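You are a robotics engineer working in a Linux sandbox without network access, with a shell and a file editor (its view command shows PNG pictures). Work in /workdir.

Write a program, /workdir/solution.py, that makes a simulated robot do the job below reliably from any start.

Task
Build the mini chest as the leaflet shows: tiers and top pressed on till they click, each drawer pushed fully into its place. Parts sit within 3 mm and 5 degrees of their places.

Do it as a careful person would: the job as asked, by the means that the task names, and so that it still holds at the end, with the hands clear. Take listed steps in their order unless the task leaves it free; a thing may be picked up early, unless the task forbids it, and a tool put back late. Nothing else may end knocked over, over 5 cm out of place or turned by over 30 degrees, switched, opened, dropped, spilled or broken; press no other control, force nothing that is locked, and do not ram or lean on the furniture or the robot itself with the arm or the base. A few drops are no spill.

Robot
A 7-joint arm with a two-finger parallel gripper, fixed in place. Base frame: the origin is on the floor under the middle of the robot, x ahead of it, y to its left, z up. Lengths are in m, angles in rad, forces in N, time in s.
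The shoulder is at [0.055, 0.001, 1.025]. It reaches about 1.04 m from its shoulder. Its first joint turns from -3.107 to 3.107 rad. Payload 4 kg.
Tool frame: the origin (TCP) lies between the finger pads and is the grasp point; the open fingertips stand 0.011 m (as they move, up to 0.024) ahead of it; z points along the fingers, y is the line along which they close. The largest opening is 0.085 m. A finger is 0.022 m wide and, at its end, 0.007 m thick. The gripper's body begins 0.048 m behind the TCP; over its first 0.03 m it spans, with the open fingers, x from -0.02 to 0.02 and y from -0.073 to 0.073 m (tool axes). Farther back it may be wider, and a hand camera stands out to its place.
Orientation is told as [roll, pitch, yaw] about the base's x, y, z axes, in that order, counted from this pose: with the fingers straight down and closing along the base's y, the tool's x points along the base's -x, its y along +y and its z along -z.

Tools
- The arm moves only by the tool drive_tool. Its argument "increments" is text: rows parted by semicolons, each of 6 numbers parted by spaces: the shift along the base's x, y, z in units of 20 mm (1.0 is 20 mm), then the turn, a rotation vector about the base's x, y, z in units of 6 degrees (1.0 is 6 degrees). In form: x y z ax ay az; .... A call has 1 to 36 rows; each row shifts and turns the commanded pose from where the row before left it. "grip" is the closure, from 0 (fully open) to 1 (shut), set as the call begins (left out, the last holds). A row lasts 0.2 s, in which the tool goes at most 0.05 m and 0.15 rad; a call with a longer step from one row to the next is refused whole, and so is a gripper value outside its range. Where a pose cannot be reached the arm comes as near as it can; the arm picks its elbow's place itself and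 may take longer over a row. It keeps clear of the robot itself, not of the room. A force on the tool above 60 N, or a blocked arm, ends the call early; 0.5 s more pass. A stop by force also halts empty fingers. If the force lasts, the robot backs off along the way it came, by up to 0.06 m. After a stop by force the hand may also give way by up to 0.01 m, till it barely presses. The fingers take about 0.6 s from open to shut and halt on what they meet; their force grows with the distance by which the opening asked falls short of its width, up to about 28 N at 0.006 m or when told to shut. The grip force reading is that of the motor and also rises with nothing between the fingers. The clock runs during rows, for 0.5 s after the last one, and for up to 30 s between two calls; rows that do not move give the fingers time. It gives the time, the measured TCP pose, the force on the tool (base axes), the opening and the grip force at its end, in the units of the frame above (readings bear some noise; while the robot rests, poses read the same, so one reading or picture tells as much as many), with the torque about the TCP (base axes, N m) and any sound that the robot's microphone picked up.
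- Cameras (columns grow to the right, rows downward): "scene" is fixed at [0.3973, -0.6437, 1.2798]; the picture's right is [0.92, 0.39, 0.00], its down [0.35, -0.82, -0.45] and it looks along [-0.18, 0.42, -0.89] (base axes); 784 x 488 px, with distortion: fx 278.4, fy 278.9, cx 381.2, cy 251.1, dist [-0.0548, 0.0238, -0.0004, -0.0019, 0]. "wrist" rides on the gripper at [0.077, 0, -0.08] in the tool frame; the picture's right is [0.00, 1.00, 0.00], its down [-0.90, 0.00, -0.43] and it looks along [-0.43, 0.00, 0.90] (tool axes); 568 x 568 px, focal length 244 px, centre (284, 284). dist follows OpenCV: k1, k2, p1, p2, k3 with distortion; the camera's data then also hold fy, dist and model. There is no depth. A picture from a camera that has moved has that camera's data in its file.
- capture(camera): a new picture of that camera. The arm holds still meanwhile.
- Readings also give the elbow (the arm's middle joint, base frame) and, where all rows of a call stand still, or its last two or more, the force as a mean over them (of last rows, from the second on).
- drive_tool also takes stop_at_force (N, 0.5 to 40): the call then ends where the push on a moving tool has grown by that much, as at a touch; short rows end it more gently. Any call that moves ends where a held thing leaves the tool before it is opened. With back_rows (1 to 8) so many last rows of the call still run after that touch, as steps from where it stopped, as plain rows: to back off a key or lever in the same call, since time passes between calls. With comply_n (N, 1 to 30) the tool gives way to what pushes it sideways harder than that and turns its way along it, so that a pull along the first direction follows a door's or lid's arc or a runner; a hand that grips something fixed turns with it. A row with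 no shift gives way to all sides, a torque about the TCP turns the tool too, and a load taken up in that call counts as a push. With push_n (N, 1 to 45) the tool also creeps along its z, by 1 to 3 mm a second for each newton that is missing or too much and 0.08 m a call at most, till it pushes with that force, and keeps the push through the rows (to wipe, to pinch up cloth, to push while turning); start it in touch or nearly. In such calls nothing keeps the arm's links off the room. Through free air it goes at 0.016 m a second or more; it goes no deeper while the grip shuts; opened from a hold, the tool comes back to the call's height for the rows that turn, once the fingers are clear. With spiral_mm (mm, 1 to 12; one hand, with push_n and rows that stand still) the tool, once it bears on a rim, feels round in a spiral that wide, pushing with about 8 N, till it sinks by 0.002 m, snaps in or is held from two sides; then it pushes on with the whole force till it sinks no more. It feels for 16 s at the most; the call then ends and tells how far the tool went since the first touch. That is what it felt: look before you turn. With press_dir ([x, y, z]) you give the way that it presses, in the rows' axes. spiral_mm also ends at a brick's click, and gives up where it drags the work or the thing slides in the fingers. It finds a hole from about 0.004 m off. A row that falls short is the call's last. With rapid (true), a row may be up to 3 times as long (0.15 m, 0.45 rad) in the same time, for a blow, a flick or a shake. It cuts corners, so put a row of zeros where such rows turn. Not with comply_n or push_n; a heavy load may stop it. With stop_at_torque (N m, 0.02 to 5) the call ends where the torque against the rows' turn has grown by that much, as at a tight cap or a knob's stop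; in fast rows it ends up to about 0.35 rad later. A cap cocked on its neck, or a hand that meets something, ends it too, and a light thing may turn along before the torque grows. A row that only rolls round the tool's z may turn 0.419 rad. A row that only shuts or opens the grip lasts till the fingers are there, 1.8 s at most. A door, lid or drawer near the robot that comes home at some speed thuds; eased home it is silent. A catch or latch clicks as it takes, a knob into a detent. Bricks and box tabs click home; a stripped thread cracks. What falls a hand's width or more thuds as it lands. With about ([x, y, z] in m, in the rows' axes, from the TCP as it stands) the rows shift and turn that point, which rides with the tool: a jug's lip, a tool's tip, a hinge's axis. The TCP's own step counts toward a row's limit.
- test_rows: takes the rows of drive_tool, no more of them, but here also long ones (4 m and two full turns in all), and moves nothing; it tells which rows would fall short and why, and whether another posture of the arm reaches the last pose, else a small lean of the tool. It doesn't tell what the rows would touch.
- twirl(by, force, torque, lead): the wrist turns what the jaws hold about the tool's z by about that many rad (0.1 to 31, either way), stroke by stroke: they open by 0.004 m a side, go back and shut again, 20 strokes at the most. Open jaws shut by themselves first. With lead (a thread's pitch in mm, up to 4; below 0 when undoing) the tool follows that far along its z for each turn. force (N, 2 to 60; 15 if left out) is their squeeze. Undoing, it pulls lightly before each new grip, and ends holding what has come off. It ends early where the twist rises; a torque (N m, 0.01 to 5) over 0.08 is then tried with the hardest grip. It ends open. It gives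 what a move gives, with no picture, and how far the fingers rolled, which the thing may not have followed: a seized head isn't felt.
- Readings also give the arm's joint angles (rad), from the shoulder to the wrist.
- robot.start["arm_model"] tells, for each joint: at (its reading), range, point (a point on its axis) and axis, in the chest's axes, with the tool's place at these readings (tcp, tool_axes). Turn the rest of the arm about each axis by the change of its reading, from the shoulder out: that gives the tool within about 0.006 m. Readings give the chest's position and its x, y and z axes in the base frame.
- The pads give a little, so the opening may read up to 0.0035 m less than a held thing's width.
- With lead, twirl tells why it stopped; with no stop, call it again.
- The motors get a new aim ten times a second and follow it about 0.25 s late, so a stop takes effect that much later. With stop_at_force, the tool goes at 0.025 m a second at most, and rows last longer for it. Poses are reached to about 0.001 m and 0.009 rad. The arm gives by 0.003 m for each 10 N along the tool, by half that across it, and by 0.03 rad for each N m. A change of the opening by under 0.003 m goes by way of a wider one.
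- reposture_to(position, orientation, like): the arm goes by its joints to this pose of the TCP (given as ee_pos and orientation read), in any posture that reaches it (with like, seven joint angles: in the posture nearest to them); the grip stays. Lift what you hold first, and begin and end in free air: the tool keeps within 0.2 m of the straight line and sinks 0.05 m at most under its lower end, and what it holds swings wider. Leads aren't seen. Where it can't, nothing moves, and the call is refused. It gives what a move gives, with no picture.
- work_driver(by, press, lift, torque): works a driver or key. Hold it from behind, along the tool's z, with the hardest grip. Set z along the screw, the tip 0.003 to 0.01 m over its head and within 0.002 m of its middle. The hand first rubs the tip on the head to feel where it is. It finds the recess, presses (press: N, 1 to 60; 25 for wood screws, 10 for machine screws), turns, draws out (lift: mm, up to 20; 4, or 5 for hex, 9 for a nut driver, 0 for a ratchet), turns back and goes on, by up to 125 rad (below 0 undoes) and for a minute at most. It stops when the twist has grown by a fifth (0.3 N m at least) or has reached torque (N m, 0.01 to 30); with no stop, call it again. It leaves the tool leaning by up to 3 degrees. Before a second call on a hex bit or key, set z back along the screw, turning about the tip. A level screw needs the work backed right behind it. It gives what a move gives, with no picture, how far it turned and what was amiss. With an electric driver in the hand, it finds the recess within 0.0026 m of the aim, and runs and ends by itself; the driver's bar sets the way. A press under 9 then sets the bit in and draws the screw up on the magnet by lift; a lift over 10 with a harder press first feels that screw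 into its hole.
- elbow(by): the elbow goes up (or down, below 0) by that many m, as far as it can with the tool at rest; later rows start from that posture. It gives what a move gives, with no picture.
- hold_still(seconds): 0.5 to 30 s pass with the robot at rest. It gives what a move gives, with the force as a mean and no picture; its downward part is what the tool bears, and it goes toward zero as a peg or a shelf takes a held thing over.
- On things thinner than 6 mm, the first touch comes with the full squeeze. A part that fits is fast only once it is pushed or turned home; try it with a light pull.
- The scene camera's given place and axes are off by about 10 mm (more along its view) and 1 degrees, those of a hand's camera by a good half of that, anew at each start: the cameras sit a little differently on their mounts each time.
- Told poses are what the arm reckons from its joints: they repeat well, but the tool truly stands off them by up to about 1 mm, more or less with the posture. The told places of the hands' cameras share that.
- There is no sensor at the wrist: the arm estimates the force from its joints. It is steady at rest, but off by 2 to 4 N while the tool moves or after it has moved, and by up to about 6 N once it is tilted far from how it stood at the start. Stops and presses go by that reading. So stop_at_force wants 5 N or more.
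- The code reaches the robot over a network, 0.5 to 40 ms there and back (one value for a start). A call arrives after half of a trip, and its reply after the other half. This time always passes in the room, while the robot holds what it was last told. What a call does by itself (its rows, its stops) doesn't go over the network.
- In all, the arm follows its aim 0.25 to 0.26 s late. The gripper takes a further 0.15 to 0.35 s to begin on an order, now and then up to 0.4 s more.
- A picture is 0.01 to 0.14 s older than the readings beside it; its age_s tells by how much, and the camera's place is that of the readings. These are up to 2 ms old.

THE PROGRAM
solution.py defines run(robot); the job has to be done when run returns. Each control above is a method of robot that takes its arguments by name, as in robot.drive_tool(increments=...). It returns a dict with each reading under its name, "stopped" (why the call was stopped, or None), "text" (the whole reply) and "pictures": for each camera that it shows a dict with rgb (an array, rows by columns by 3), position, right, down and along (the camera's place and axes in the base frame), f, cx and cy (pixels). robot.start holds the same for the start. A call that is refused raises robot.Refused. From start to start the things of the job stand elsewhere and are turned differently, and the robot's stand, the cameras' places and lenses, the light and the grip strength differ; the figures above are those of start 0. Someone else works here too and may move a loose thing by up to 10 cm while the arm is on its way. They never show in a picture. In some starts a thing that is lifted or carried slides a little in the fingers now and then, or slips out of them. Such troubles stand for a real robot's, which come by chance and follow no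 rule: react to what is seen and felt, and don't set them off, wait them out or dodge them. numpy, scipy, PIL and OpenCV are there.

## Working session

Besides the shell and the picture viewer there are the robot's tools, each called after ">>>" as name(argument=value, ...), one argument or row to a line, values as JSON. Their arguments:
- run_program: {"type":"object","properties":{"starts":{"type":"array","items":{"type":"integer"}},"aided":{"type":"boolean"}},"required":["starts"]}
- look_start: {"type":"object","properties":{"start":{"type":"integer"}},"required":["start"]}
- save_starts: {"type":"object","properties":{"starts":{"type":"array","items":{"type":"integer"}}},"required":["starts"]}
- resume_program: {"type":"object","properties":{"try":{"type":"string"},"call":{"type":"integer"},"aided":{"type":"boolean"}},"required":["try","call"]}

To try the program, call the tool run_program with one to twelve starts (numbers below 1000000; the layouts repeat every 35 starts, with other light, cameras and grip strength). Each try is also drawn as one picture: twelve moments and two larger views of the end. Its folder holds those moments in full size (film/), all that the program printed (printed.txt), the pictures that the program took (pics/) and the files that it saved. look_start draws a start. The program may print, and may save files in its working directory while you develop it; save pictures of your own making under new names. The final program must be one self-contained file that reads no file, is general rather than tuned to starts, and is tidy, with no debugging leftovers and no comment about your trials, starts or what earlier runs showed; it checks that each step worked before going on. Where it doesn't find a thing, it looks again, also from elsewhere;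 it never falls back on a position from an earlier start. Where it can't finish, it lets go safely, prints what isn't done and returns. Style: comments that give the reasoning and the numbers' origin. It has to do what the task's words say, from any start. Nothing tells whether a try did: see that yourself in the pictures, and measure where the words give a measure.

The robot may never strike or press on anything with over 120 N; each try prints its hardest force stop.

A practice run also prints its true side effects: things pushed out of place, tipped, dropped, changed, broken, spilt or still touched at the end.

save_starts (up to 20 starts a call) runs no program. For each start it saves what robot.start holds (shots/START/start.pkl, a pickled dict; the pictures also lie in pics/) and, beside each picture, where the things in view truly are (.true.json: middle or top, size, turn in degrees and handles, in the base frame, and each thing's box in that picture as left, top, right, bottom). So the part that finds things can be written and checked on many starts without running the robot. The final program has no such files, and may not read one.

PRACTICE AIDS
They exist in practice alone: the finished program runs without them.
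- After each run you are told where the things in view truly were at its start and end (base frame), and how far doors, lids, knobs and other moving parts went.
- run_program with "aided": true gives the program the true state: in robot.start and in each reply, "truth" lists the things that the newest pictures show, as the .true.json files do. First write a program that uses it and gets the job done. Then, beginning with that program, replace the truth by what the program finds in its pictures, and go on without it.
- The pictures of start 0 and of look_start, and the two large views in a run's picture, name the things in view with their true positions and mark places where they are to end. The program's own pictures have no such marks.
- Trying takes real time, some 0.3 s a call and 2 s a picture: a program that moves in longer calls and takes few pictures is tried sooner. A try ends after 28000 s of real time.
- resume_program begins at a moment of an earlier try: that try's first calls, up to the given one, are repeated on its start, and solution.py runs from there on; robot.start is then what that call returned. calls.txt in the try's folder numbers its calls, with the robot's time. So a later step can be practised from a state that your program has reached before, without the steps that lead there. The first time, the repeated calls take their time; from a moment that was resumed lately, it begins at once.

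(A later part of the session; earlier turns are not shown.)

```bash
cd /workdir; cat src/b_vision.py
```

```text
# ---------------------------------------------------------------------------
# Seeing
# ---------------------------------------------------------------------------

def camera_pose(picture):
    axes = np.array([picture["right"], picture["down"], picture["along"]]).T
    return pose(Rotation.from_matrix(axes).as_matrix(), picture["position"])


def tints_of(rgb):
    """For each pixel (log R/G, log B/G), and the log of its brightest channel."""
    logs = np.log(cv2.GaussianBlur(rgb.astype(np.float32), (0, 0), 0.9) + 4)
    return logs[..., [0, 2]] - logs[..., [1]], logs.max(2)


def white_balance(rgb):
    """How far light and camera shift all tints: the shift that finds most of both board and wood."""
    tint, brightness = tints_of(rgb)
    sample = tint[brightness > np.log(55)]
    bins = np.arange(-0.25, 0.251, 0.01)
    board, wood = (cv2.GaussianBlur(np.histogram2d(*(sample - np.mean(TINTS[colour], 0)).T, bins)[0], (0, 0), 2)
                   for colour in ("board", "wood"))
    return bins[np.array(np.unravel_index((board * np.sqrt(wood)).argmax(), board.shape))] + 0.005


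def colour_shares(rgb, balance):
    """For each pixel, how surely it has each of COLOURS."""
    tint, brightness = tints_of(rgb)
    # Highlights clip towards pure white under any light, so the balance fades out in them.
    tint -= np.clip((np.log(260) - brightness[..., None]) / 0.25, 0, 1) * balance.astype(np.float32)
    shares = []
    for start, end in np.array(list(TINTS.values()), np.float32):
        line = end - start
        part = np.clip((tint - start) @ line / (line @ line), 0, 1)
        miss = tint - start - part[..., None] * line
        # Tints scatter by about 0.05, the deeper ones more: little light is left in a channel.
        width = 0.05 + 0.07 * part * np.linalg.norm(line)
        shares.append(np.exp(-0.5 * (miss[..., 0] ** 2 + miss[..., 1] ** 2) / width ** 2))
    shares = np.stack(shares, -1)
    return shares / (shares.sum(-1, keepdims=True) + 0.002)


class View:
    """A picture with its camera's pose; for the hand camera, also what the hand hides."""

    def __init__(self, picture, camera, tool=None, gap=None, balance=None):
        self.picture, self.tool, self.gap = picture, tool, gap
        self.balance = white_balance(picture["rgb"]) if balance is None else balance
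        self.image = cv2.GaussianBlur(picture["rgb"].astype(np.float32), (0, 0), 0.6)
        self.shares = colour_shares(picture["rgb"], self.balance)
        self.focus = np.array([picture["f"], picture.get("fy", picture["f"])])
        # The given centre counts from the picture's corner, not from the first pixel's middle.
        self.centre = np.array([picture["cx"], picture["cy"]]) - 0.5
        self.place(camera)

    def place(self, camera):
        self.camera = camera
        self.covered = np.zeros(self.image.shape[:2], np.uint8)
        if self.tool is None:
            return
        finger = finger_boxes(self.gap)
        links = np.r_[corners(finger[2]), corners(boxes((-20, 20, 4, 70, -76, -62))[0])]
        pieces = [corners(finger[0]), corners(finger[1]), links]
        pieces += [piece * (1, -1, 1) for piece in pieces]
        pieces.append(corners(boxes((-19, 19, -36, 36, -80, -55))[0]))
        for piece in pieces:
            hull = cv2.convexHull(self.pixels(apply(self.tool, piece)).round().astype(np.int32))
            cv2.fillConvexPoly(self.covered, hull, 1)
        self.covered = cv2.dilate(self.covered, np.ones((7, 7)))

    def pixels(self, points):
        """Lens distortion is left out: only the scene camera has it, and that only aims the hand."""
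        local = apply(inverse(self.camera), points)
        return local[:, :2] / np.maximum(local[:, 2:], 5 * MM) * self.focus + self.centre

    def shows(self, pixels):
        rows, columns = self.covered.shape
        inside = ((pixels > 3) & (pixels < (columns - 4, rows - 4))).all(1)
        u, v = pixels[inside].round().astype(int).T
        inside[inside] = self.covered[v, u] == 0
        return inside

    def share(self, pixels, tints):
        rows, columns = self.covered.shape
        u = np.clip(pixels[..., 0].round().astype(int), 0, columns - 1)
        v = np.clip(pixels[..., 1].round().astype(int), 0, rows - 1)
        return self.shares[v, u, tints]

    def allows(self, pixels, tints):
        """Like share, but more lenient: glare and blur make any colour look like wood or white."""
        pale = self.share(pixels, COLOURS.index("wood")) + self.share(pixels, COLOURS.index("white"))
        coloured = np.asarray(tints) > COLOURS.index("white")
        return self.share(pixels, tints) + 0.6 * coloured * pale

    def plan(self, colour, grid, height):
        """The colour's share at the points of a level grid (x, y) at this height."""
        flat = grid.reshape(-1, 2)
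        pixels = self.pixels(np.c_[flat, np.full(len(flat), height)])
        return (self.share(pixels, COLOURS.index(colour)) * self.shows(pixels)).reshape(grid.shape[:2])


def cast(solid, eye, rays):
    """Where each ray first meets a box: in ray lengths (or inf), the box, the face's axis."""
    rays = np.where(np.abs(rays) < 1e-9, 1e-9, rays)[:, None]
    low, high = (solid[:, 0] - eye) / rays, (solid[:, 1] - eye) / rays
    near = np.minimum(low, high)
    enter, leave = near.max(2), np.maximum(low, high).min(2)
    enter[(enter >= leave) | (leave < 0)] = np.inf
    rows, box = np.arange(len(rays)), enter.argmin(1)
    return enter[rows, box], box, near[rows, box].argmax(1)


class Edges:
    """A shape's edges as one view should show them, and the picture's edges near each.

    For every visible point of the shape, `found` holds the offsets in pixels, along
    `normals`, of the best few edges, and `merit` how well each agrees with the model.
    """

    def __init__(self, view, shape, T, others, reach):
        to_camera = inverse(view.camera) @ T
        eye = inverse(to_camera)[:3, 3]
        facing = cast(shape.solid, eye, shape.points - eye)[0] > 0.997
        points, along = shape.points[facing], shape.along[facing]
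        world = apply(T, points)
        pixels = view.pixels(world)
        seen = view.shows(pixels)
        for solid, place in others:
            back = inverse(place)
            there = apply(back, view.camera[:3, 3])
            seen &= cast(solid, there, apply(back, world) - there)[0] > 0.98
        self.visible = seen.sum() / max(len(seen), 1)
        self.points, self.pixels = points[seen], pixels[seen]
        tangents = view.pixels(apply(T, self.points + 1e-4 * along[seen])) - self.pixels
        tangents /= np.linalg.norm(tangents, axis=1, keepdims=True) + 1e-12
        self.normals = tangents[:, ::-1] * (-1, 1)

        # How far each edge moves along its normal for a small shift or turn of the shape.
        local = apply(to_camera, self.points)
        slope = self.normals * view.focus / local[:, 2:]
        slope = np.c_[slope, -(slope * local[:, :2]).sum(1) / local[:, 2]] @ to_camera[:3, :3]
        self.jacobian = np.c_[slope, np.cross(self.points, slope)]

        self.found, self.merit = np.zeros((2, len(self.points), 4))
        if len(self.points):
            sides = [self._side(view, shape, T, eye, to_camera, step) for step in (-1.2, 1.2)]
            self._search(view, tangents, sides, reach)

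    def _side(self, view, shape, T, eye, to_camera, step):
        """What the model has beside each edge: its colour (-1 for nothing), and if it faces up."""
        plane = (self.pixels + step * self.normals - view.centre) / view.focus
        rays = np.c_[plane, np.ones(len(plane))] @ to_camera[:3, :3]
        distance, box, axis = cast(shape.solid, eye, rays)
        hit = np.isfinite(distance)
        return np.where(hit, shape.tints[box], -1), hit & (np.abs(T[2, axis]) > 0.8)

    def _search(self, view, tangents, sides, reach):
        steps = np.arange(-reach - 1, reach + 1.01, 0.5)
        line = self.pixels[:, None] + steps[:, None] * self.normals[:, None]
        profile = sum(cv2.remap(view.image, (line + k * tangents[:, None]).astype(np.float32), None,
                                cv2.INTER_CUBIC, borderMode=cv2.BORDER_REPLICATE) for k in (-1.5, 0, 1.5)) / 3
        change = profile[:, 2:] - profile[:, :-2]
        size = np.linalg.norm(change, axis=2)
        before, here, after = size[:, :-2], size[:, 1:-1], size[:, 2:]
        place = steps[2:-2] + 0.25 * (before - after) / np.minimum(before - 2 * here + after, -1e-6)
        # Grain makes steps of about 2 grey levels; from 6 on an edge is real.
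        merit = here ** 2 / (here ** 2 + 6 ** 2) * ((here > before) & (here >= after))
        (tint_a, up_a), (tint_b, up_b) = sides
        own = np.maximum(tint_a, tint_b)
        for tint, step in ((tint_a, -1.5), (tint_b, 1.5)):
            beside = line[:, 2:-2] + step * self.normals[:, None]
            merit *= np.where(tint[:, None] < 0, 1 - 0.5 * view.share(beside, own[:, None]),
                              0.25 + 0.75 * view.allows(beside, tint[:, None]))
        # Light comes from above: within one colour, a rim is brighter than the wall beside it.
        expected = (up_b.astype(int) - up_a) * (tint_a == tint_b)
        merit *= np.where(change[:, 1:-1].sum(2) * expected[:, None] < 0, 0.4, 1)
        best = np.argsort(-merit, axis=1)[:, :4]
        self.merit = np.take_along_axis(merit, best, 1)
        self.found = np.where(self.merit > 0, np.take_along_axis(place, best, 1), 0)

    def nearest(self, width):
        """For each point the offset of the edge that suits it best, and that edge's weight."""
        weight = self.merit * np.exp(-0.5 * (self.found / width) ** 2)
        rows, best = np.arange(len(weight)), weight.argmax(1)
        return self.found[rows, best], weight[rows, best]


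Fit = namedtuple("Fit", "pose quality visible")
# Quality is the edges' mean merit. A true fit has 0.65 to 0.9 (the dull plinth from 0.45),
# a chance fit about 0.3, and one that lies half on the true thing up to 0.6.
GOOD_FIT, SURE_FIT = 0.42, 0.62


def rough_fit(edges, start, scatter):
    """The small motion that lays most edges on edges of the picture (cross-entropy search).

    Walls are a few pixels thick, so plain descent would catch on a neighbouring edge.
    """
    rng = np.random.default_rng(0)
    keep = rng.permutation(len(edges.points))[:220]
    jacobian, found, merit = edges.jacobian[keep], edges.found[keep], edges.merit[keep]
    bins = np.arange(-40, 40.1, 0.5)
    mean, covariance = np.zeros(6), np.diag(scatter ** 2)
    for _ in range(8):
        samples = rng.multivariate_normal(mean, covariance, 900, check_valid="ignore")
        moves = samples @ jacobian.T
        width = np.clip(0.4 * moves.std(0).mean(), 0.7, 3)
        table = (merit[..., None] * np.exp(-0.5 * ((bins - found[..., None]) / width) ** 2)).max(1)
        index = np.clip(((moves - bins[0]) * 2).round().astype(int), 0, len(bins) - 1)
        score = table[np.arange(len(keep)), index].mean(1) - 0.004 * (((start + samples) / scatter) ** 2).sum(1)
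        elite = samples[np.argsort(-score)[:45]]
        mean, covariance = elite.mean(0), 1.5 * np.cov(elite.T)
    return mean


def fit(view, shape, guess, scatter, others=(), rounds=2):
    """The shape's pose near `guess`, which may be off by about `scatter` (one sigma)."""
    T = guess
    for _ in range(rounds):
        edges = Edges(view, shape, T, others, 3)
        if len(edges.points) < 20:
            return Fit(guess, 0.0, 0.0)
        reach = np.clip(2 * np.linalg.norm(edges.jacobian * scatter, axis=1).mean(), 4, 36)
        T = T @ nudge(rough_fit(Edges(view, shape, T, others, int(reach)), offset(guess, T), scatter))
    for width in (1.5, 1.0, 0.7, 0.7):
        edges = Edges(view, shape, T, others, 3)
        if len(edges.points) < 20:
            return Fit(guess, 0.0, 0.0)
        found, weight = edges.nearest(width)
        # Neighbouring points err together, so each counts as good to a whole pixel only.
        weighted = edges.jacobian.T * weight
        T = T @ nudge(np.linalg.solve(weighted @ edges.jacobian + np.diag(scatter ** -2.0),
                                      weighted @ found - offset(guess, T) / scatter ** 2))
    return Fit(T, edges.nearest(1.0)[1].mean(), edges.visible)


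def level_grid(middle, half, cell):
    steps = np.arange(-half, half, cell)
    return np.stack(np.meshgrid(steps, steps), -1) + middle[:2]


def footprints(view, shape, colour, height, most):
    """Upright poses at this height where the colour fills the shape's outline, best first."""
    cell = 3 * MM
    grid = level_grid(view.camera[:3, 3], min(0.48, 1.6 * (view.camera[2, 3] - height)), cell)
    # A point is under the part only if both it and the point above it look like the part.
    tall = shape.points[:, 2].max()
    under = np.minimum(view.plan(colour, grid, height + 3 * MM), view.plan(colour, grid, height + tall - 3 * MM))
    under = under.astype(np.float32)
    if under.sum() * cell ** 2 < 0.001:
        return []
    half = shape.bounds[1, :2]
    around = level_grid(np.full(2, cell / 2), 32.5 * cell, cell)
    yaws, scores = np.arange(0, 180, 10) * DEG, []
    for yaw in yaws:
        beyond = (np.abs(around @ turn("z", yaw)[:2, :2]) - half).max(2)
        inside, ring = beyond < 0, (beyond > 2 * MM) & (beyond < 10 * MM)
        scores.append(cv2.filter2D(under, -1, (inside / inside.sum() - 0.7 * ring / ring.sum()).astype(np.float32)))
    score, which = np.max(scores, 0), np.argmax(scores, 0)
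    poses = []
    while len(poses) < most and score.max() > 0.25:
        at = np.unravel_index(score.argmax(), score.shape)
        poses.append(shift(*grid[at], height) @ turn("z", yaws[which[at]]))
        score[np.linalg.norm(grid - grid[at], axis=2) < 1.3 * half.min()] = 0
    return poses


ANY_TURNS = Rotation.random(5000, random_state=0).as_matrix()  # some 10 degrees apart


def silhouettes(view, shape, colour, known, most):
    """For each patch of the colour, poses any way up in which the shape has that patch's outline.

    An outline is told by how far it extends in each of 24 directions. `known` are the
    corners of things that explain a patch already.
    """
    ways = np.array([np.cos(np.arange(0, 360, 15) * DEG), np.sin(np.arange(0, 360, 15) * DEG)])
    middle = shape.bounds.mean(0)
    tips = (shape.tips - middle) @ ANY_TURNS.transpose(0, 2, 1)
    mask = ((view.shares[..., COLOURS.index(colour)] > 0.4) & (view.covered == 0)).astype(np.uint8)
    for thing in known:
        cv2.fillConvexPoly(mask, cv2.convexHull(view.pixels(thing).round().astype(np.int32)), 0)
    mask = cv2.morphologyEx(mask, cv2.MORPH_OPEN, np.ones((5, 5)))
    for contour in cv2.findContours(mask, cv2.RETR_EXTERNAL, cv2.CHAIN_APPROX_SIMPLE)[0]:
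        if cv2.contourArea(contour) < 400:  # a drawer's end from 0.45 m
            continue
        seen = ((contour[:, 0] - view.centre) / view.focus @ ways).max(0)
        ray, depth = np.tile([0.0, 0.0, 1.0], (len(tips), 1)), np.full((len(tips), 1), 0.4)
        for _ in range(5):
            local = tips + (ray * depth)[:, None]
            extent = (local[..., :2] / local[..., 2:] @ ways).max(1)
            ray[:, :2] += 2 * (seen - extent) @ ways.T / len(seen)
            depth = np.clip(depth * extent.mean(1, keepdims=True) / seen.mean(), 0.1, 1)
        order, poses = np.argsort((seen - extent).std(1)), []
        while len(poses) < most:
            best = order[0]
            poses.append(view.camera @ pose(ANY_TURNS[best], ray[best] * depth[best]) @ shift(*-middle))
            # The trace of one turn against another is 1 + 2 cos(the angle between them).
            order = order[(ANY_TURNS[order] * ANY_TURNS[best]).sum((1, 2)) < 1 + 2 * np.cos(20 * DEG)]
        yield poses


def filling(view, shape, T, others):
    """How much of what the shape covers at this pose has its colour."""
    around = view.pixels(apply(T, corners(shape.bounds)))
    low, high = np.clip([around.min(0), around.max(0)], 0, view.covered.shape[::-1])
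    pixels = np.stack(np.meshgrid(*np.linspace(low, high, 40).T), -1).reshape(-1, 2)
    pixels = pixels[view.shows(pixels)]
    rays = np.c_[(pixels - view.centre) / view.focus, np.ones(len(pixels))]

    def depth(solid, place):
        back = inverse(place) @ view.camera
        return cast(solid, back[:3, 3], rays @ back[:3, :3].T)[0]

    covers = depth(shape.solid, T) < np.min([np.full(len(rays), np.inf), *[depth(*other) for other in others]], 0)
    return view.allows(pixels[covers], shape.tints[0]).sum() / max(covers.sum(), 1)


def support(view, shape, T, others=()):
    """How many pieces of the picture's edges this pose explains; that tells between unlike poses."""
    edges = Edges(view, shape, T, others, 3)
    # Edges of the model that lie behind each other have to share the one in the picture.
    apart = edges.pixels[:, None] - edges.pixels
    across = np.abs((apart * edges.normals[:, None]).sum(2))
    sharing = ((np.linalg.norm(apart, axis=2) < 4) & (across < 1.5)).sum(1)
    # An edge that is not there still finds a merit of about 0.2 in the grain.
    return ((edges.nearest(1.0)[1] - 0.2) / sharing).sum()


def right_way_round(view, part, found, others=()):
    """The fit or a half turn of it, which has nearly the same outline.

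    A tier tells its front by its rail and a drawer by its knob. A fallen part may also
    lie upside down, which its inner edges tell.
    """
    shape = part.shape
    middle = shift(z=shape.points[:, 2].max() / 2)
    for axis in "yz" if part.fallen else "z":
        flip = middle @ turn(axis, np.pi) @ inverse(middle)
        turned = fit(view, shape, found.pose @ flip, spread(2, 2, 1, 0.5, 0.5, 1), others, rounds=1)
        # The body fits either way round, so each way is credited with the better of the two fits.
        ahead = max(support(view, shape, T, others) for T in (found.pose, turned.pose @ flip))
        behind = max(support(view, shape, T, others) for T in (turned.pose, found.pose @ flip))
        # A knob that shows is worth 2 to 4; with much less, the view cannot tell.
        if behind > ahead + 0.5:
            found = turned
    return found


def plinth_in(view, guesses):
    """The best fit of the plinth in its jig. Its front is the long side towards the robot."""
    fits = [fit(view, PLINTH.joined(JIG), guess, spread(7, 7, 10, 1.2, 1.2, 4)) for guess in guesses]
    best = max(fits, key=lambda found: found.quality * found.visible, default=Fit(np.eye(4), 0.0, 0.0))
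    return best if best.pose[:2, 1] @ best.pose[:2, 3] > 0 else best._replace(pose=best.pose @ HALF_TURN)


def leaflet_in(views, jig):
    """The leaflet's pose behind the board, at which it is white inside its outline only; or None."""
    def outline(margin):
        # The foot, and the sides as far up as the table is behind them.
        foot = [(x, 0, -margin) for x in np.linspace(-0.2, 0.2, 21)]
        return foot + [(side * (SHEET_HALF + margin), 0, z) for side in (-1, 1) for z in np.linspace(0.01, 0.1, 10)]

    marks = np.array([outline(side * 3 * MM) + outline(side * 10 * MM) for side in (-1, 1)])
    feet = np.array(list(itertools.product(range(-100, 101, 4), range(100, 201, 4), [-9]))) * MM
    least, best = 25, None  # about the marks along a third of the outline
    for yaw in np.arange(-10, 11) * DEG:
        stance = turn("z", yaw) @ SHEET_LEAN
        points = apply(jig, apply(stance, marks) + feet[:, None, None])
        score = 0
        for view in views:
            pixels = view.pixels(points.reshape(-1, 3))
            white = view.share(pixels, COLOURS.index("white")).reshape(points.shape[:3])
            score += ((white[:, 0] - white[:, 1]) * view.shows(pixels).reshape(white.shape).all(1)).sum(1)
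        if score.max() > least:
            least, best = score.max(), jig @ shift(*feet[score.argmax()]) @ stance
    return best


def calibrate(views, poses, mount, plinth):
    """The camera's mount and the plinth's pose that explain all views of it together.

    `poses` are the plinth's poses as fitted in each view alone. Also gives the median
    miss in pixels.
    """
    for width in (1.0, 1.0, 0.7):
        marks = []
        for view, seen_at in zip(views, poses):
            edges = Edges(view, PLINTH, seen_at, [(JIG.solid, seen_at)], 3)
            found, weight = edges.nearest(width)
            marks.append((view, edges.points, edges.pixels + found[:, None] * edges.normals,
                          edges.normals, np.sqrt(weight)))

        def misses(x):
            result = []
            for view, points, pixels, normals, weight in marks:
                local = apply(inverse(view.tool @ mount @ nudge(x[:6])) @ plinth @ nudge(x[6:]), points)
                model = local[:, :2] / local[:, 2:] * view.focus + view.centre
                result.append(((model - pixels) * normals).sum(1) * weight)
            return np.concatenate(result)

        # The board is level, which leaves the plinth its place and its heading.
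        def level(x):
            return np.r_[x[:9], 0, 0, x[9]]

        result = least_squares(lambda x: misses(level(x)), np.zeros(10), loss="soft_l1", f_scale=0.3, x_scale=1e-3)
        mount, plinth = mount @ nudge(result.x[:6]), plinth @ nudge(level(result.x)[6:])
        for view in views:
            view.place(view.tool @ mount)
        poses = [plinth] * len(views)
    return mount, plinth, np.median(np.abs(result.fun))
```

```bash
cd /workdir; ls runs | tail -30; cat runs/041_start86/printed.txt | head -40; cat runs/041_start86/log.txt | cut -c1-220 | sed -n 1,90p; cat dev/hook.py
```

```text
036_start35
036_start37
036_start40
036_start42
037_start34
038_start35
038_start42
039_start70
039_start72
039_start75
039_start77
039_start78
039_start81
039_start82
039_start83
039_start84
039_start85
040_start34
041_start86
041_start87
041_start88
041_start89
041_start90
041_start91
041_start92
041_start93
041_start94
041_start95
041_start96
041_start97
purple tier: the purple tier slipped out of the fingers
purple tier: a move fell short (None)
purple tier: the chest no longer stands in its jig
purple tier: the chest no longer stands in its jig
purple tier: the chest no longer stands in its jig
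purple tier: the chest no longer stands in its jig
purple tier: the chest no longer stands in its jig
purple tier: the chest no longer stands in its jig
purple tier: the chest no longer stands in its jig
purple tier: the chest no longer stands in its jig
purple tier: the chest no longer stands in its jig
purple tier: the chest no longer stands in its jig
Not done: purple tier, teal tier, pink tier, top, look at the chest, left drawer of row 1, right drawer of row 1, left drawer of row 2, right drawer of row 2, left drawer of row 3, right drawer of row 3, last check
joints 0 0
   0.0 STEP finding the plinth cpu 7 wall 20
   0.0   test True 3.8s
  11.3   move 20 {'opening': 0.085, 'rest': 2} at [ 444.9 -300.7 1050.2] err [0.2 0.3 0.2] F [-0.2  0.9 -0.9] gap 0.0853 q [-0.7  0.3  1.5 -0.2]   4.6s
  11.3 view 0
  11.3   test True 0.9s
  16.7   move 16 {'opening': None, 'rest': 2} at [ -52.3 -122.9  109.6] err [ 0.1  0.7 -0.4] F [ 0.1 -1.3 -2.3] gap 0.0853 q [-0.2  0.2  0.9 -1.4]   3.4s
  16.7 view 1
  16.7   test True 0.5s
  21.0   move 16 {'opening': None, 'rest': 2} at [ -34.2 -123.6   93.9] err [-0.1  0.8 -0.5] F [-0.  -1.7 -0.5] gap 0.0853 q [-0.1  0.8  0.2 -0.9]   2.8s
  21.0 view 2
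  21.0   test True 0.2s
  25.4   move 17 {'opening': None, 'rest': 2} at [ -11.8 -134.1  109.4] err [-0.4 -0.3 -0.6] F [-0.4 -1.3 -2.5] gap 0.0853 q [-1.   0.8  1.1  0.5]   3.2s
  25.4 view 3
  25.4   test True 0.2s
  30.0   move 18 {'opening': None, 'rest': 2} at [ 13.4  12.  141.3] err [-1.3 -0.1 -0. ] F [ 0.3 -1.3 -1.4] gap 0.0853 q [-1.   1.3  1.2  1.6]   3.1s
  30.0 view 4
  30.0     meas purple tier q 0.73 vis 0.92 fill 1.00 (173.0 -130.9 0.0 | -0.6 -0.0 -0.3) search
  30.0     meas purple tier q 0.23 vis 1.00 fill 0.67 (112.4 -130.5 0.3 | -0.7 0.3 -0.6) search
  30.0     meas purple tier q 0.53 vis 0.67 fill 0.94 (228.1 -131.1 -0.1 | -0.6 0.2 -0.3) search
  30.0     meas teal tier q 0.06 vis 0.88 fill 0.60 (-295.2 34.7 -0.0 | -0.0 -0.0 -177.7) search
  30.0     meas teal tier q 0.36 vis 0.55 fill 0.85 (-355.6 61.0 -0.0 | -0.1 -0.0 172.7) search
  30.0     meas pink tier q 0.87 vis 1.00 fill 1.00 (-10.4 -147.2 0.2 | -0.1 0.0 -162.9) search
  30.0     meas pink tier q 0.28 vis 1.00 fill 0.66 (47.2 -129.6 0.1 | 0.0 -0.0 -162.9) search
  30.0     meas pink tier q 0.31 vis 1.00 fill 0.68 (-68.0 -165.0 0.0 | -0.1 0.0 -162.8) search
  30.0     meas white top q 0.88 vis 1.00 fill 1.00 (-159.5 15.1 0.4 | 0.0 0.1 -90.0) search
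  30.0     meas white top q 0.34 vis 0.92 fill 0.99 (-462.3 12.1 0.1 | 0.1 0.0 -179.9) search
  30.0     meas yellow drawer q 0.85 vis 1.00 fill 0.94 (-314.0 -185.1 0.1 | 0.0 -0.0 139.4) search
  30.0     meas yellow drawer q 0.43 vis 1.00 fill 0.86 (-336.1 -211.9 1.1 | -2.2 1.1 139.2) search
  30.0     meas yellow drawer q 0.28 vis 1.00 fill 0.69 (-336.6 -188.5 -1.2 | 0.7 -3.5 -130.8) search
  30.0     meas yellow drawer q 0.27 vis 1.00 fill 0.78 (-306.2 -212.3 -0.0 | 0.0 -0.0 -129.8) search
  30.0     meas white drawer q 0.85 vis 1.00 fill 1.00 (-174.5 -161.1 0.4 | -0.1 -0.1 93.1) search
  30.0     meas white drawer q 0.23 vis 1.00 fill 0.99 (-437.1 23.9 0.0 | -0.0 0.0 -90.6) search
  30.0     meas orange drawer q 0.85 vis 1.00 fill 0.99 (-329.8 -79.9 0.7 | 0.1 -0.0 90.1) search
  30.0     meas orange drawer q 0.82 vis 0.78 fill 0.99 (155.3 -13.9 0.1 | 0.0 -0.0 -84.7) search
  30.0     meas orange drawer q 0.27 vis 1.00 fill 0.75 (-302.8 -80.0 0.1 | -0.0 -0.0 -90.0) search
  30.0     meas orange drawer q 0.25 vis 0.94 fill 0.72 (116.1 -18.7 2.3 | 2.8 -1.7 -84.4) search
  30.0     meas orange drawer q 0.36 vis 1.00 fill 0.82 (-371.6 -79.9 0.1 | -0.0 0.0 -90.1) search
  30.0     meas orange drawer q 0.45 vis 0.66 fill 1.00 (180.0 -11.6 -0.0 | 0.0 -0.0 -84.5) search
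  30.0     meas yellow drawer q 0.04 vis 0.93 fill 0.26 (-335.9 -186.9 0.0 | -0.0 -0.0 -131.4) search
  30.0     meas yellow drawer q 0.12 vis 0.84 fill 0.52 (-305.9 -212.2 -0.0 | 0.0 -0.0 -129.3) search
  30.0     meas white drawer q 0.23 vis 1.00 fill 0.99 (-437.1 23.9 0.0 | -0.0 0.0 -90.6) search
  30.0     meas orange drawer q 0.82 vis 0.78 fill 0.99 (155.3 -13.9 0.1 | 0.0 -0.0 -84.7) search
  30.0     meas orange drawer q 0.25 vis 0.94 fill 0.72 (116.1 -18.7 2.3 | 2.8 -1.7 -84.4) search
  30.0     meas orange drawer q 0.45 vis 0.66 fill 1.00 (180.0 -11.6 -0.0 | 0.0 -0.0 -84.5) search
  30.0     meas pink tier q 0.90 vis 1.00 fill 1.00 (-10.6 -147.6 0.5 | 0.1 0.0 -162.9) 
  30.0     meas white top q 0.92 vis 0.75 fill 0.99 (-160.3 14.5 0.6 | -0.1 0.2 -89.9) 
  30.0     meas white drawer q 0.81 vis 1.00 fill 0.93 (-175.0 -162.1 0.4 | -0.0 -0.0 93.2) 
  30.0     meas white drawer q 0.32 vis 1.00 fill 0.88 (-248.0 -247.8 0.1 | 0.0 0.1 -89.9) search
  30.0     meas pink tier q 0.83 vis 0.90 fill 1.00 (-11.2 -147.4 0.7 | -0.0 -0.0 -162.8) 
  30.0     meas white top q 0.93 vis 0.98 fill 1.00 (-160.6 14.7 0.8 | -0.3 0.0 -90.0) 
  30.0     meas orange drawer q 0.80 vis 0.89 fill 0.98 (154.4 -13.9 0.4 | 0.0 0.1 -84.8) 
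  30.0     meas purple tier q 0.72 vis 0.55 fill 1.00 (172.7 -130.3 0.0 | 0.0 -0.1 0.1) 
  30.0     meas pink tier q 0.85 vis 1.00 fill 1.00 (-11.1 -147.3 0.6 | 0.1 -0.0 -162.8) 
  30.0     meas white drawer q 0.78 vis 0.72 fill 0.97 (-175.5 -161.6 0.6 | -0.0 0.0 93.0) 
  30.0     meas orange drawer q 0.77 vis 0.94 fill 0.97 (154.5 -13.6 0.2 | -0.0 0.0 -84.7) 
  30.0     meas purple tier q 0.80 vis 0.52 fill 1.00 (173.4 -130.7 0.4 | -0.0 -0.3 0.1) 
  30.0     meas orange drawer q 0.82 vis 1.00 fill 0.99 (155.0 -14.1 0.8 | 0.2 0.0 -84.9) 
  30.0 CAL (421.0 -513.1 727.6 | 0.0 0.0 -134.9) (-2.4 4.6 13.3 | 0.1 -0.9 0.1) leaflet (28.0 132.0 -9.0 | -29.0 0.0 -5.0)
  30.0 STEP purple tier cpu 18 wall 80
  41.1   move 1 {'rest': 0} at [ 18.5  23.2 350. ] err [-0.6  0.  -0. ] F [ 0.6  0.1 -2.2] gap 0.0853 q [-1.1  1.1  1.5  1.9]   7.1s
  43.0   move 1 {} at [ -33.5 -198.5  349.9] err [ 0.1 -0.2 -0.1] F [-1.   0.3 -3. ] gap 0.0853 q [-1.9  0.8  1.   1.6]   2.8s
  48.4 REPOSTURE True [-1.082, -0.061, -0.105, 1.951, -0.028, 0.73, 0.044] None 0
  48.4   test True 1.2s
  53.9   move 22 {'opening': 0.085, 'rest': 2} at [ 333.  -114.7  249.1] err [ 0.5  0.1 -0.9] F [-1.1 -1.6 -2.2] gap 0.0853 q [ 0.1 -0.1  1.7  2.3]   4.4s
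  53.9 view 5
  53.9     meas purple tier q 0.78 vis 0.73 fill 1.00 (172.5 -131.7 0.1 | -0.0 -0.1 -0.1) 
  53.9     meas orange drawer q 0.81 vis 0.58 fill 0.97 (154.6 -15.6 -0.0 | -0.1 0.0 -84.7) 
  53.9     meas yellow drawer q 0.85 vis 1.00 fill 0.99 (358.0 37.3 -0.1 | -0.0 0.0 -156.5) search
  53.9     meas yellow drawer q 0.32 vis 1.00 fill 0.81 (344.6 68.3 0.0 | -0.0 0.0 -156.7) search
  53.9     meas yellow drawer q 0.42 vis 1.00 fill 0.84 (367.7 14.9 -0.0 | -0.0 0.0 -156.6) search
  53.9     meas white drawer q 0.84 vis 1.00 fill 0.99 (375.7 -196.2 0.6 | -0.2 -0.1 80.8) search
  53.9   test True 0.8s
  57.8   move 9 {'opening': 0.085, 'rest': 2} at [177.2 -39.8 249.9] err [ 0.2  0.2 -0.1] F [ 1.6  0.1 -1.3] gap 0.0853 q [ 0.1 -0.   1.6  2. ]   2.2s
  57.8 view 6
  57.8     meas purple tier q 0.74 vis 1.00 fill 1.00 (172.6 -131.4 0.3 | -0.1 0.0 -0.1) 
  57.8     meas pink tier q 0.87 vis 0.56 fill 1.00 (-10.6 -148.0 0.2 | -0.1 0.0 -163.0) 
  57.8     meas yellow drawer q 0.85 vis 1.00 fill 0.99 (359.0 38.1 0.2 | -0.0 0.1 -156.6) 
  57.8     meas white drawer q 0.79 vis 0.53 fill 0.97 (377.5 -196.2 0.0 | -0.0 0.0 81.0) 
  57.8     meas orange drawer q 0.87 vis 1.00 fill 1.00 (154.8 -15.0 0.3 | 0.0 0.0 -85.0) 
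  57.8   test True 0.7s
  61.6   move 11 {'opening': 0.085, 'rest': 2} at [-62.  -39.6 249.8] err [ 1.   0.4 -0.2] F [-1.3 -1.5 -1.9] gap 0.0853 q [ 0.  -0.   1.4  1.7]   2.6s
  61.6 view 7
  61.6     meas purple tier q 0.75 vis 0.99 fill 1.00 (173.3 -131.3 0.2 | -0.1 -0.1 -0.2) 
  61.6     meas pink tier q 0.80 vis 1.00 fill 1.00 (-10.3 -148.0 0.3 | 0.1 0.2 -162.9) 
  61.6     meas white top q 0.90 vis 1.00 fill 1.00 (-159.5 14.3 0.3 | -0.0 0.0 -90.1) 
  61.6     meas white drawer q 0.83 vis 1.00 fill 0.99 (-174.7 -161.9 0.4 | 0.1 0.1 92.8) 
  61.6     meas orange drawer q 0.81 vis 1.00 fill 0.98 (155.7 -14.7 0.1 | 0.1 -0.0 -84.8) 
  61.6   test True 0.7s
  65.5   move 11 {'opening': 0.085, 'rest': 2} at [-283.8  -40.1  249.7] err [-0.8 -0.1 -0.3] F [-1.1 -1.3 -1.7] gap 0.0853 q [ 0.  -0.   1.4  1.3]   2.6s
  65.5 view 8


# ======================= development hook =======================
import pickle as _pk, time as _tm, traceback as _tb
_LOG=open('log.txt','w'); _V=[]; _B=[None]
def _log(*a):
    b=_B[0]; print('%6.1f'%(b.arm.reading.get('time',0) if b else 0),*a,file=_LOG); _LOG.flush()
def _p(T,ref=None):
    b=_B[0]
    if ref is None: ref=b.bench.jig if b.bench else np.eye(4)
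    D=inverse(ref)@T; e=Rotation.from_matrix(D[:3,:3]).as_euler('xyz',degrees=True)
    return '(%.1f %.1f %.1f | %.1f %.1f %.1f)'%(*(D[:3,3]*1000),*e)
_print=print
def print(*a,**k):
    if 'file' not in k: _log('PRINT',*a)
    _print(*a,**k)
_view=Arm.view
def _v(self):
    v=_view(self); v.index=len(_V); _V.append(dict(tool=v.tool,gap=v.gap,camera=v.camera,fits=[],pic={k:x for k,x in v.picture.items() if k!='rgb'})); _log('view',v.index); return v
Arm.view=_v
_H=[]; _li=Arm._listen
def _l(self,reply):
    if reply.get('heard'): _H.append(str(reply['heard'])); _log('HEARD',reply['heard'])
    return _li(self,reply)
Arm._listen=_l
_mv=Arm.move
def _m(self,*path,**o):
    t=_tm.time(); _H.clear(); r=_mv(self,*path,**o); R=self.reading
    b=_B[0]; ref=b.bench.jig[:3,:3] if b.bench else np.eye(3)
    _log('  move',len(path),{k:(round(v,4) if isinstance(v,float) else v) for k,v in o.items()},'at',np.round((ref.T@(self.tool[:3,3]-(b.bench.jig[:3,3] if b.bench else 0)))*1000,1),'err',np.round(ref.T@(self.tool[:3,3]-path[-1][:3,3])*1000,1),'F',np.round(ref.T@np.array(R['ft_force']),1),'gap',R['finger_gap'],'q',np.round(R['joint angles'],1)[[2,4,5,6]],' '.join(_H).upper(),(r or '')[:70],'%.1fs'%(_tm.time()-t))
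    return r
Arm.move=_m
_cf=Arm.can_follow
def _c(self,path,then=()):
    t=_tm.time(); r=_cf(self,path,then); _log('  test',r,'%.1fs'%(_tm.time()-t)); return r
Arm.can_follow=_c
def _wrap(cls,name,after=None,before=None):
    f=getattr(cls,name)
    def g(self,*a,**k):
        if before: before(self,*a,**k)
        r=f(self,*a,**k)
        if after: after(self,r,*a,**k)
        return r
    setattr(cls,name,g)
def _rec(view,tag,shape,f):
    if hasattr(view,'index'): _V[view.index]['fits'].append((tag,(shape.solid,shape.tints,shape.points,shape.along),f.pose,f.quality))
_wrap(Bench,'_measure',lambda s,r,view,part,g,sc:(_log('    meas',part,'q %.2f vis %.2f fill %.2f'%(r.quality,r.visible,filling(view,part.shape,r.pose,s.hiders(part))),_p(r.pose,s.jig),'search' if sc is ROUGH else ''),_rec(view,str(part),part.shape,r)))
_wrap(Builder,'take',before=lambda s,part,grip,way:_log('TAKE',part,_p(part.pose),'grip w',round(grip.width*1000),'lean',round(grip.lean/DEG,1),'final',grip.final))
_wrap(Builder,'put_down',before=lambda s,spots:_log('PUT',s.held,[_p(x) for x in spots]))
_fit=fit; _all=[]
def fit(*a,**k):
    r=_fit(*a,**k); _all.append(r); return r
_mh=Builder.find_held
def _h(s,view):
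    _all.clear(); f=_mh(s,view)
    _log('    held q %.2f vis %.2f'%f[1:],_p(inverse(view.tool)@f.pose,inverse(s.grip.pose)),'in chest',_p(f.pose,s.bench.chest),' '.join('%.2f'%x.quality for x in _all)); _rec(view,'held',s.held.shape,f)
    return f
Builder.find_held=_h
_wrap(Builder,'track_chest',lambda s,r,view,*a:(_log('    chest q %.2f vis %.2f'%_all[-1][1:],_p(_all[-1].pose)),_rec(view,'chest',s.bench.built,_all[-1])))
_wrap(Builder,'chest_tilt',lambda s,r,view:_log('    TILT %.2f'%(r/DEG)))
_wrap(Builder,'standing_out',lambda s,r,view,part,home:_log('OUT',part,round(r*1000,1),'fill %.2f'%filling(view,part.shape,s.bench.chest@home,[(s.bench.built.solid,s.bench.chest)])))
_wrap(Arm,'reposture',lambda s,r,g:_log('REPOSTURE',r,s.reading['joint angles'],s.reading['stopped'],round(s.miss(g)*1000)))
_wrap(Arm,'press',before=lambda s,d:_log('PRESS',d))
_wrap(Builder,'calibrate',lambda s,r:_log('CAL',_p(s.bench.jig,np.eye(4)),_p(s.arm.mount,_M0[0]),'leaflet',_p(s.bench.leaflet[0])))
_wrap(Builder,'persist',before=lambda s,name,*a:_log('STEP',name,'cpu %.0f wall %.0f'%(_tm.process_time(),_tm.time()-_T0)))
_tr=[0]; _MAXTR=14
def print(*a,**k):
    if 'file' not in k:
        _log('PRINT',*a)
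        if ': ' in str(a[0]) and 'Traceback' not in str(a[0]):
            _tr[0]+=1
            if _tr[0]>_MAXTR: raise RuntimeError('too many troubles')
    _print(*a,**k)
np.set_printoptions(suppress=True)
_M0=[None]; _T0=_tm.time()
def run(robot):
    b=_B[0]=Builder(robot); _M0[0]=b.arm.mount
    try: b.build()
    except Exception as e: _log(_tb.format_exc()); _print('EXC',repr(e))
    _log('JOINTS',b.arm.snaps,b.arm.pops); _print('joints',b.arm.snaps,b.arm.pops)
    _log('END cpu %.0f wall %.0f'%(_tm.process_time(),_tm.time()-_T0))
    _pk.dump(_V,open('views.pkl','wb'))
```

```bash
cd /workdir; grep -v 'meas .* search' runs/041_start86/log.txt | cut -c1-240 | awk 'NR>60' | sed -n 1,75p; cat runs/041_start86/calls.txt | sed -n 25,70p | cut -c1-160
```

```text
  65.5     meas white drawer q 0.81 vis 0.95 fill 0.99 (-173.9 -161.9 0.1 | -0.1 0.0 93.3) 
  65.5     meas orange drawer q 0.85 vis 1.00 fill 0.99 (-329.6 -80.6 0.1 | -0.0 0.1 90.0) 
  65.5   test True 1.2s
  65.5   test True 1.2s
  65.5 TAKE purple tier (172.6 -131.4 0.3 | -0.1 0.0 -0.1) grip w 5 lean 0.0 final True
  71.4   move 18 {'opening': 0.085, 'rest': 2} at [ 172.4 -128.7   92.6] err [-0.2  0.6 -0.7] F [-0.7 -2.3 -1.4] gap 0.0853 q [ 0.4 -0.4  1.   0.8]   3.6s
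  71.4 view 9
  71.4     meas purple tier q 0.78 vis 0.95 fill 1.00 (172.3 -131.6 0.7 | -0.2 0.1 0.0) 
  71.4     meas pink tier q 0.89 vis 0.44 fill 1.00 (-11.3 -148.8 0.8 | 0.2 -0.2 -162.7) 
  71.4     meas orange drawer q 0.75 vis 0.72 fill 0.97 (155.2 -15.5 1.7 | 2.3 -0.2 -85.2) 
  73.7   move 1 {'opening': 0.018, 'rest': 3} at [ 172.6 -128.9   83.3] err [ 0.2  0.4 -0.4] F [-0.  -1.1 -2.1] gap 0.018 q [ 0.4 -0.4  1.   0.8]   1.8s
  76.2   move 1 {'stop_at_force': 9} at [ 172.2 -129.8   38.1] err [-0.1 -0.4 -0.6] F [ 0.6 -2.3 -0.9] gap 0.018 q [ 0.4 -0.4  0.9  0.8]   2.9s
  77.9   move 1 {'opening': 0, 'rest': 3} at [ 172.1 -129.8   38.1] err [-0.2 -0.2 -0.3] F [-0.2 -0.6  0.5] gap 0.0048 q [ 0.4 -0.4  0.9  0.8]   2.9s
  77.9   test True 0.2s
  81.1   move 10 {'rest': 2} at [ -0.1 -38.7  82.9] err [0.1 0.2 0.5] F [ 0.1 -1.8 -0.5] gap 0.0048 q [ 0.4 -0.4  1.   0.4]   4.2s
  81.1 view 10
  81.1     held q 0.81 vis 0.45 (0.3 0.8 0.6 | 0.3 0.0 0.1) in chest (0.2 -40.0 45.5 | 0.2 0.0 0.2) 0.81
  81.1     chest q 0.74 vis 0.52 (0.7 -0.1 0.2 | -0.0 -0.0 -0.1)
  81.1   test True 0.3s
  83.3   move 6 {'opening': None, 'rest': 2} at [ 0.8  3.  82.9] err [ 0.4  1.7 13.4] F [-1.3 -5.2 17.6] gap 0.0 q [ 0.4 -0.4  1.2  0.4]   3.4s
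  83.3 PRINT purple tier: the purple tier slipped out of the fingers
  83.3   test True 0.2s
  86.3   move 7 {'opening': 0.085, 'rest': 2} at [  0.5 -76.7 207.3] err [ -0.5  -1.2 -12.7] F [-1.1 -0.9 -2.1] gap 0.0853 q [ 0.4 -0.3  1.2  0.4]   3.1s
  86.3 PRINT purple tier: a move fell short (None)
  86.3   test True 1.1s
  88.2   move 5 {'opening': 0.085, 'rest': 2} at [  1.  -75.6 220.1] err [-0.  -0.2  0.1] F [ 0.5 -0.9 -1.1] gap 0.0853 q [ 0.4 -0.3  1.3  0.4]   1.4s
  88.2 view 11
  88.2     meas pink tier q 0.85 vis 1.00 fill 1.00 (-11.0 -147.9 0.2 | 0.1 -0.0 -162.9) 
  88.2     meas white top q 0.92 vis 1.00 fill 0.99 (-160.3 14.3 0.6 | -0.3 0.1 -90.1) 
  88.2     meas yellow drawer q 0.80 vis 1.00 fill 0.97 (-315.9 -186.4 0.2 | -0.0 -0.1 139.4) 
  88.2     meas white drawer q 0.83 vis 0.97 fill 0.97 (-175.6 -162.4 0.2 | 0.1 0.0 93.2) 
  88.2     meas orange drawer q 0.80 vis 0.57 fill 0.99 (-331.9 -81.3 0.0 | 0.0 0.0 90.1) 
  88.2     meas orange drawer q 0.85 vis 1.00 fill 0.98 (154.2 -14.8 0.1 | 0.0 -0.0 -84.9) 
  88.2   test True 1.2s
  96.8   move 31 {'opening': 0.085, 'rest': 2} at [  1.4 -98.8 200.7] err [0.8 1.2 0.4] F [-0.4 -2.1 -0.6] gap 0.0853 q [ 1.1 -1.   0.9 -2. ]   5.4s
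  96.8 view 12
  96.8     meas purple tier q 0.77 vis 1.00 fill 1.00 (-0.2 -15.1 18.1 | -5.3 -0.2 -0.2) 
  96.8     meas pink tier q 0.81 vis 0.89 fill 1.00 (-10.8 -148.5 0.1 | -0.0 0.1 -163.1) 
  96.8     meas white top q 0.90 vis 1.00 fill 0.99 (-159.3 13.7 -0.3 | -0.0 -0.0 -90.1) 
  96.8     meas white drawer q 0.78 vis 0.62 fill 0.93 (-174.8 -162.1 0.1 | -0.0 0.1 92.8) 
  96.8     meas orange drawer q 0.80 vis 1.00 fill 0.97 (155.2 -15.3 0.3 | 0.1 0.0 -84.9) 
  96.8     chest q 0.00 vis 0.00 (0.7 -0.1 0.2 | -0.0 -0.0 -0.1)
  96.8 PRINT purple tier: the chest no longer stands in its jig
  98.9   move 1 {'rest': 0} at [  2.  -98.8 350.6] err [0.6 0.1 0.6] F [-0.4  0.8 -1.5] gap 0.0853 q [ 1.3 -0.7  1.2 -2.3]   1.5s
 100.5   move 1 {} at [ -32.9 -197.6  350.2] err [0.7 0.7 0.2] F [-0.9 -2.  -1.1] gap 0.0853 q [ 2.1 -0.6  0.9 -2.2]   1.3s
 107.7 REPOSTURE True [-0.97, -0.066, -0.003, 1.96, -0.009, 0.719, 0.021] None 1
 107.7   test True 1.2s
 110.6   move 10 {'opening': 0.085, 'rest': 2} at [ -0.3 -92.  220.7] err [-0.1  0.   0.7] F [ 0.8 -0.4 -0.3] gap 0.0853 q [-0.   0.   1.2  0.2]   2.2s
 110.6 view 13
 110.6   test True 2.3s
 118.0   move 14 {'opening': 0.085, 'rest': 2} at [-309.5    1.1  219.1] err [-0.2  0.5 -0.9] F [-0.2  0.2 -1.2] gap 0.0853 q [ 0.  -0.   1.5 -0.3]   3.5s
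 118.0 view 14
 118.0     meas pink tier q 0.75 vis 0.63 fill 1.00 (-10.0 -147.1 -0.0 | 0.1 -0.0 -162.9) 
 118.0     meas white top q 0.89 vis 1.00 fill 0.99 (-159.2 15.2 0.1 | 0.2 0.0 -90.0) 
 118.0     meas yellow drawer q 0.86 vis 1.00 fill 0.97 (-313.1 -185.5 0.0 | 0.0 0.1 139.9) 
 118.0     meas white drawer q 0.86 vis 0.54 fill 0.99 (-174.1 -161.2 0.0 | -0.0 0.0 93.4) 
 118.0     meas orange drawer q 0.86 vis 1.00 fill 0.99 (-329.3 -80.2 0.1 | -0.0 0.1 90.1) 
 118.0   test True 1.1s
 125.2   move 23 {'opening': 0.085, 'rest': 2} at [319.8 -88.1 219.1] err [ 0.8  1.1 -0.9] F [ 0.6 -0.  -2. ] gap 0.0853 q [ 0.  -0.   1.7  0.7]   4.2s
 125.2 view 15
 125.2     meas pink tier q 0.91 vis 0.57 fill 1.00 (-11.7 -148.0 0.3 | 0.1 -0.0 -162.9) 
 125.2     meas orange drawer q 0.82 vis 1.00 fill 0.99 (154.0 -14.9 0.3 | -0.1 0.0 -85.1) 
 125.2   test True 0.9s
 133.4   move 31 {'opening': 0.085, 'rest': 2} at [   1.4 -100.1  200. ] err [ 0.8 -0.  -0.3] F [ 0.4  0.3 -0.6] gap 0.0853 q [ 0.5 -0.6  0.6 -2.3]   6.2s
 133.4 view 16
 133.4     meas purple tier q 0.76 vis 1.00 fill 1.00 (0.1 -14.5 18.6 | -5.1 -0.2 -0.1) 
 133.4     meas pink tier q 0.81 vis 0.90 fill 1.00 (-10.5 -147.8 0.2 | -0.1 0.1 -163.1) 
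 133.4     meas white top q 0.91 vis 1.00 fill 0.99 (-159.1 14.6 -0.2 | -0.0 -0.0 -90.1) 
 133.4     meas white drawer q 0.77 vis 0.62 fill 0.91 (-174.6 -161.4 0.2 | -0.0 0.0 92.8) 
 133.4     meas orange drawer q 0.80 vis 1.00 fill 0.98 (155.6 -14.4 0.4 | 0.2 0.1 -85.0) 
 133.4     chest q 0.00 vis 0.00 (0.7 -0.1 0.2 | -0.0 -0.0 -0.1)
 133.4 PRINT purple tier: the chest no longer stands in its jig
 133.4   test True 0.6s
 136.1   move 5 {'opening': 0.085, 'rest': 2} at [   1.4 -100.1  200.1] err [ 0.8 -0.  -0.2] F [ 0.6 -0.1 -1.7] gap 0.0853 q [ 0.5 -0.6  0.6 -2.3]   1.5s
 136.1 view 17
25 58.5 s test_rows
26 61.6 s drive_tool
27 61.7 s capture
28 62.4 s test_rows
29 65.5 s drive_tool
30 65.6 s capture
31 66.9 s test_rows
32 66.9 s test_rows
33 71.4 s drive_tool
34 71.4 s capture
35 73.7 s drive_tool
36 76.2 s drive_tool
37 77.9 s drive_tool
38 78.0 s test_rows
39 81.1 s drive_tool
40 81.1 s capture
41 81.2 s test_rows
42 83.3 s drive_tool
43 83.4 s test_rows
44 86.3 s drive_tool
45 86.3 s test_rows
46 88.2 s drive_tool
47 88.2 s capture
48 89.7 s test_rows
49 96.8 s drive_tool
50 96.8 s capture
51 98.9 s drive_tool
52 100.5 s drive_tool
53 107.7 s reposture_to
54 107.7 s test_rows
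55 110.6 s drive_tool
56 110.6 s capture
57 114.2 s test_rows
58 118.0 s drive_tool
59 118.0 s capture
60 119.7 s test_rows
61 125.2 s drive_tool
62 125.2 s capture
63 126.2 s test_rows
64 133.4 s drive_tool
65 133.4 s capture
66 134.2 s test_rows
67 136.1 s drive_tool
68 136.1 s capture
69 136.9 s test_rows
70 138.8 s drive_tool
```

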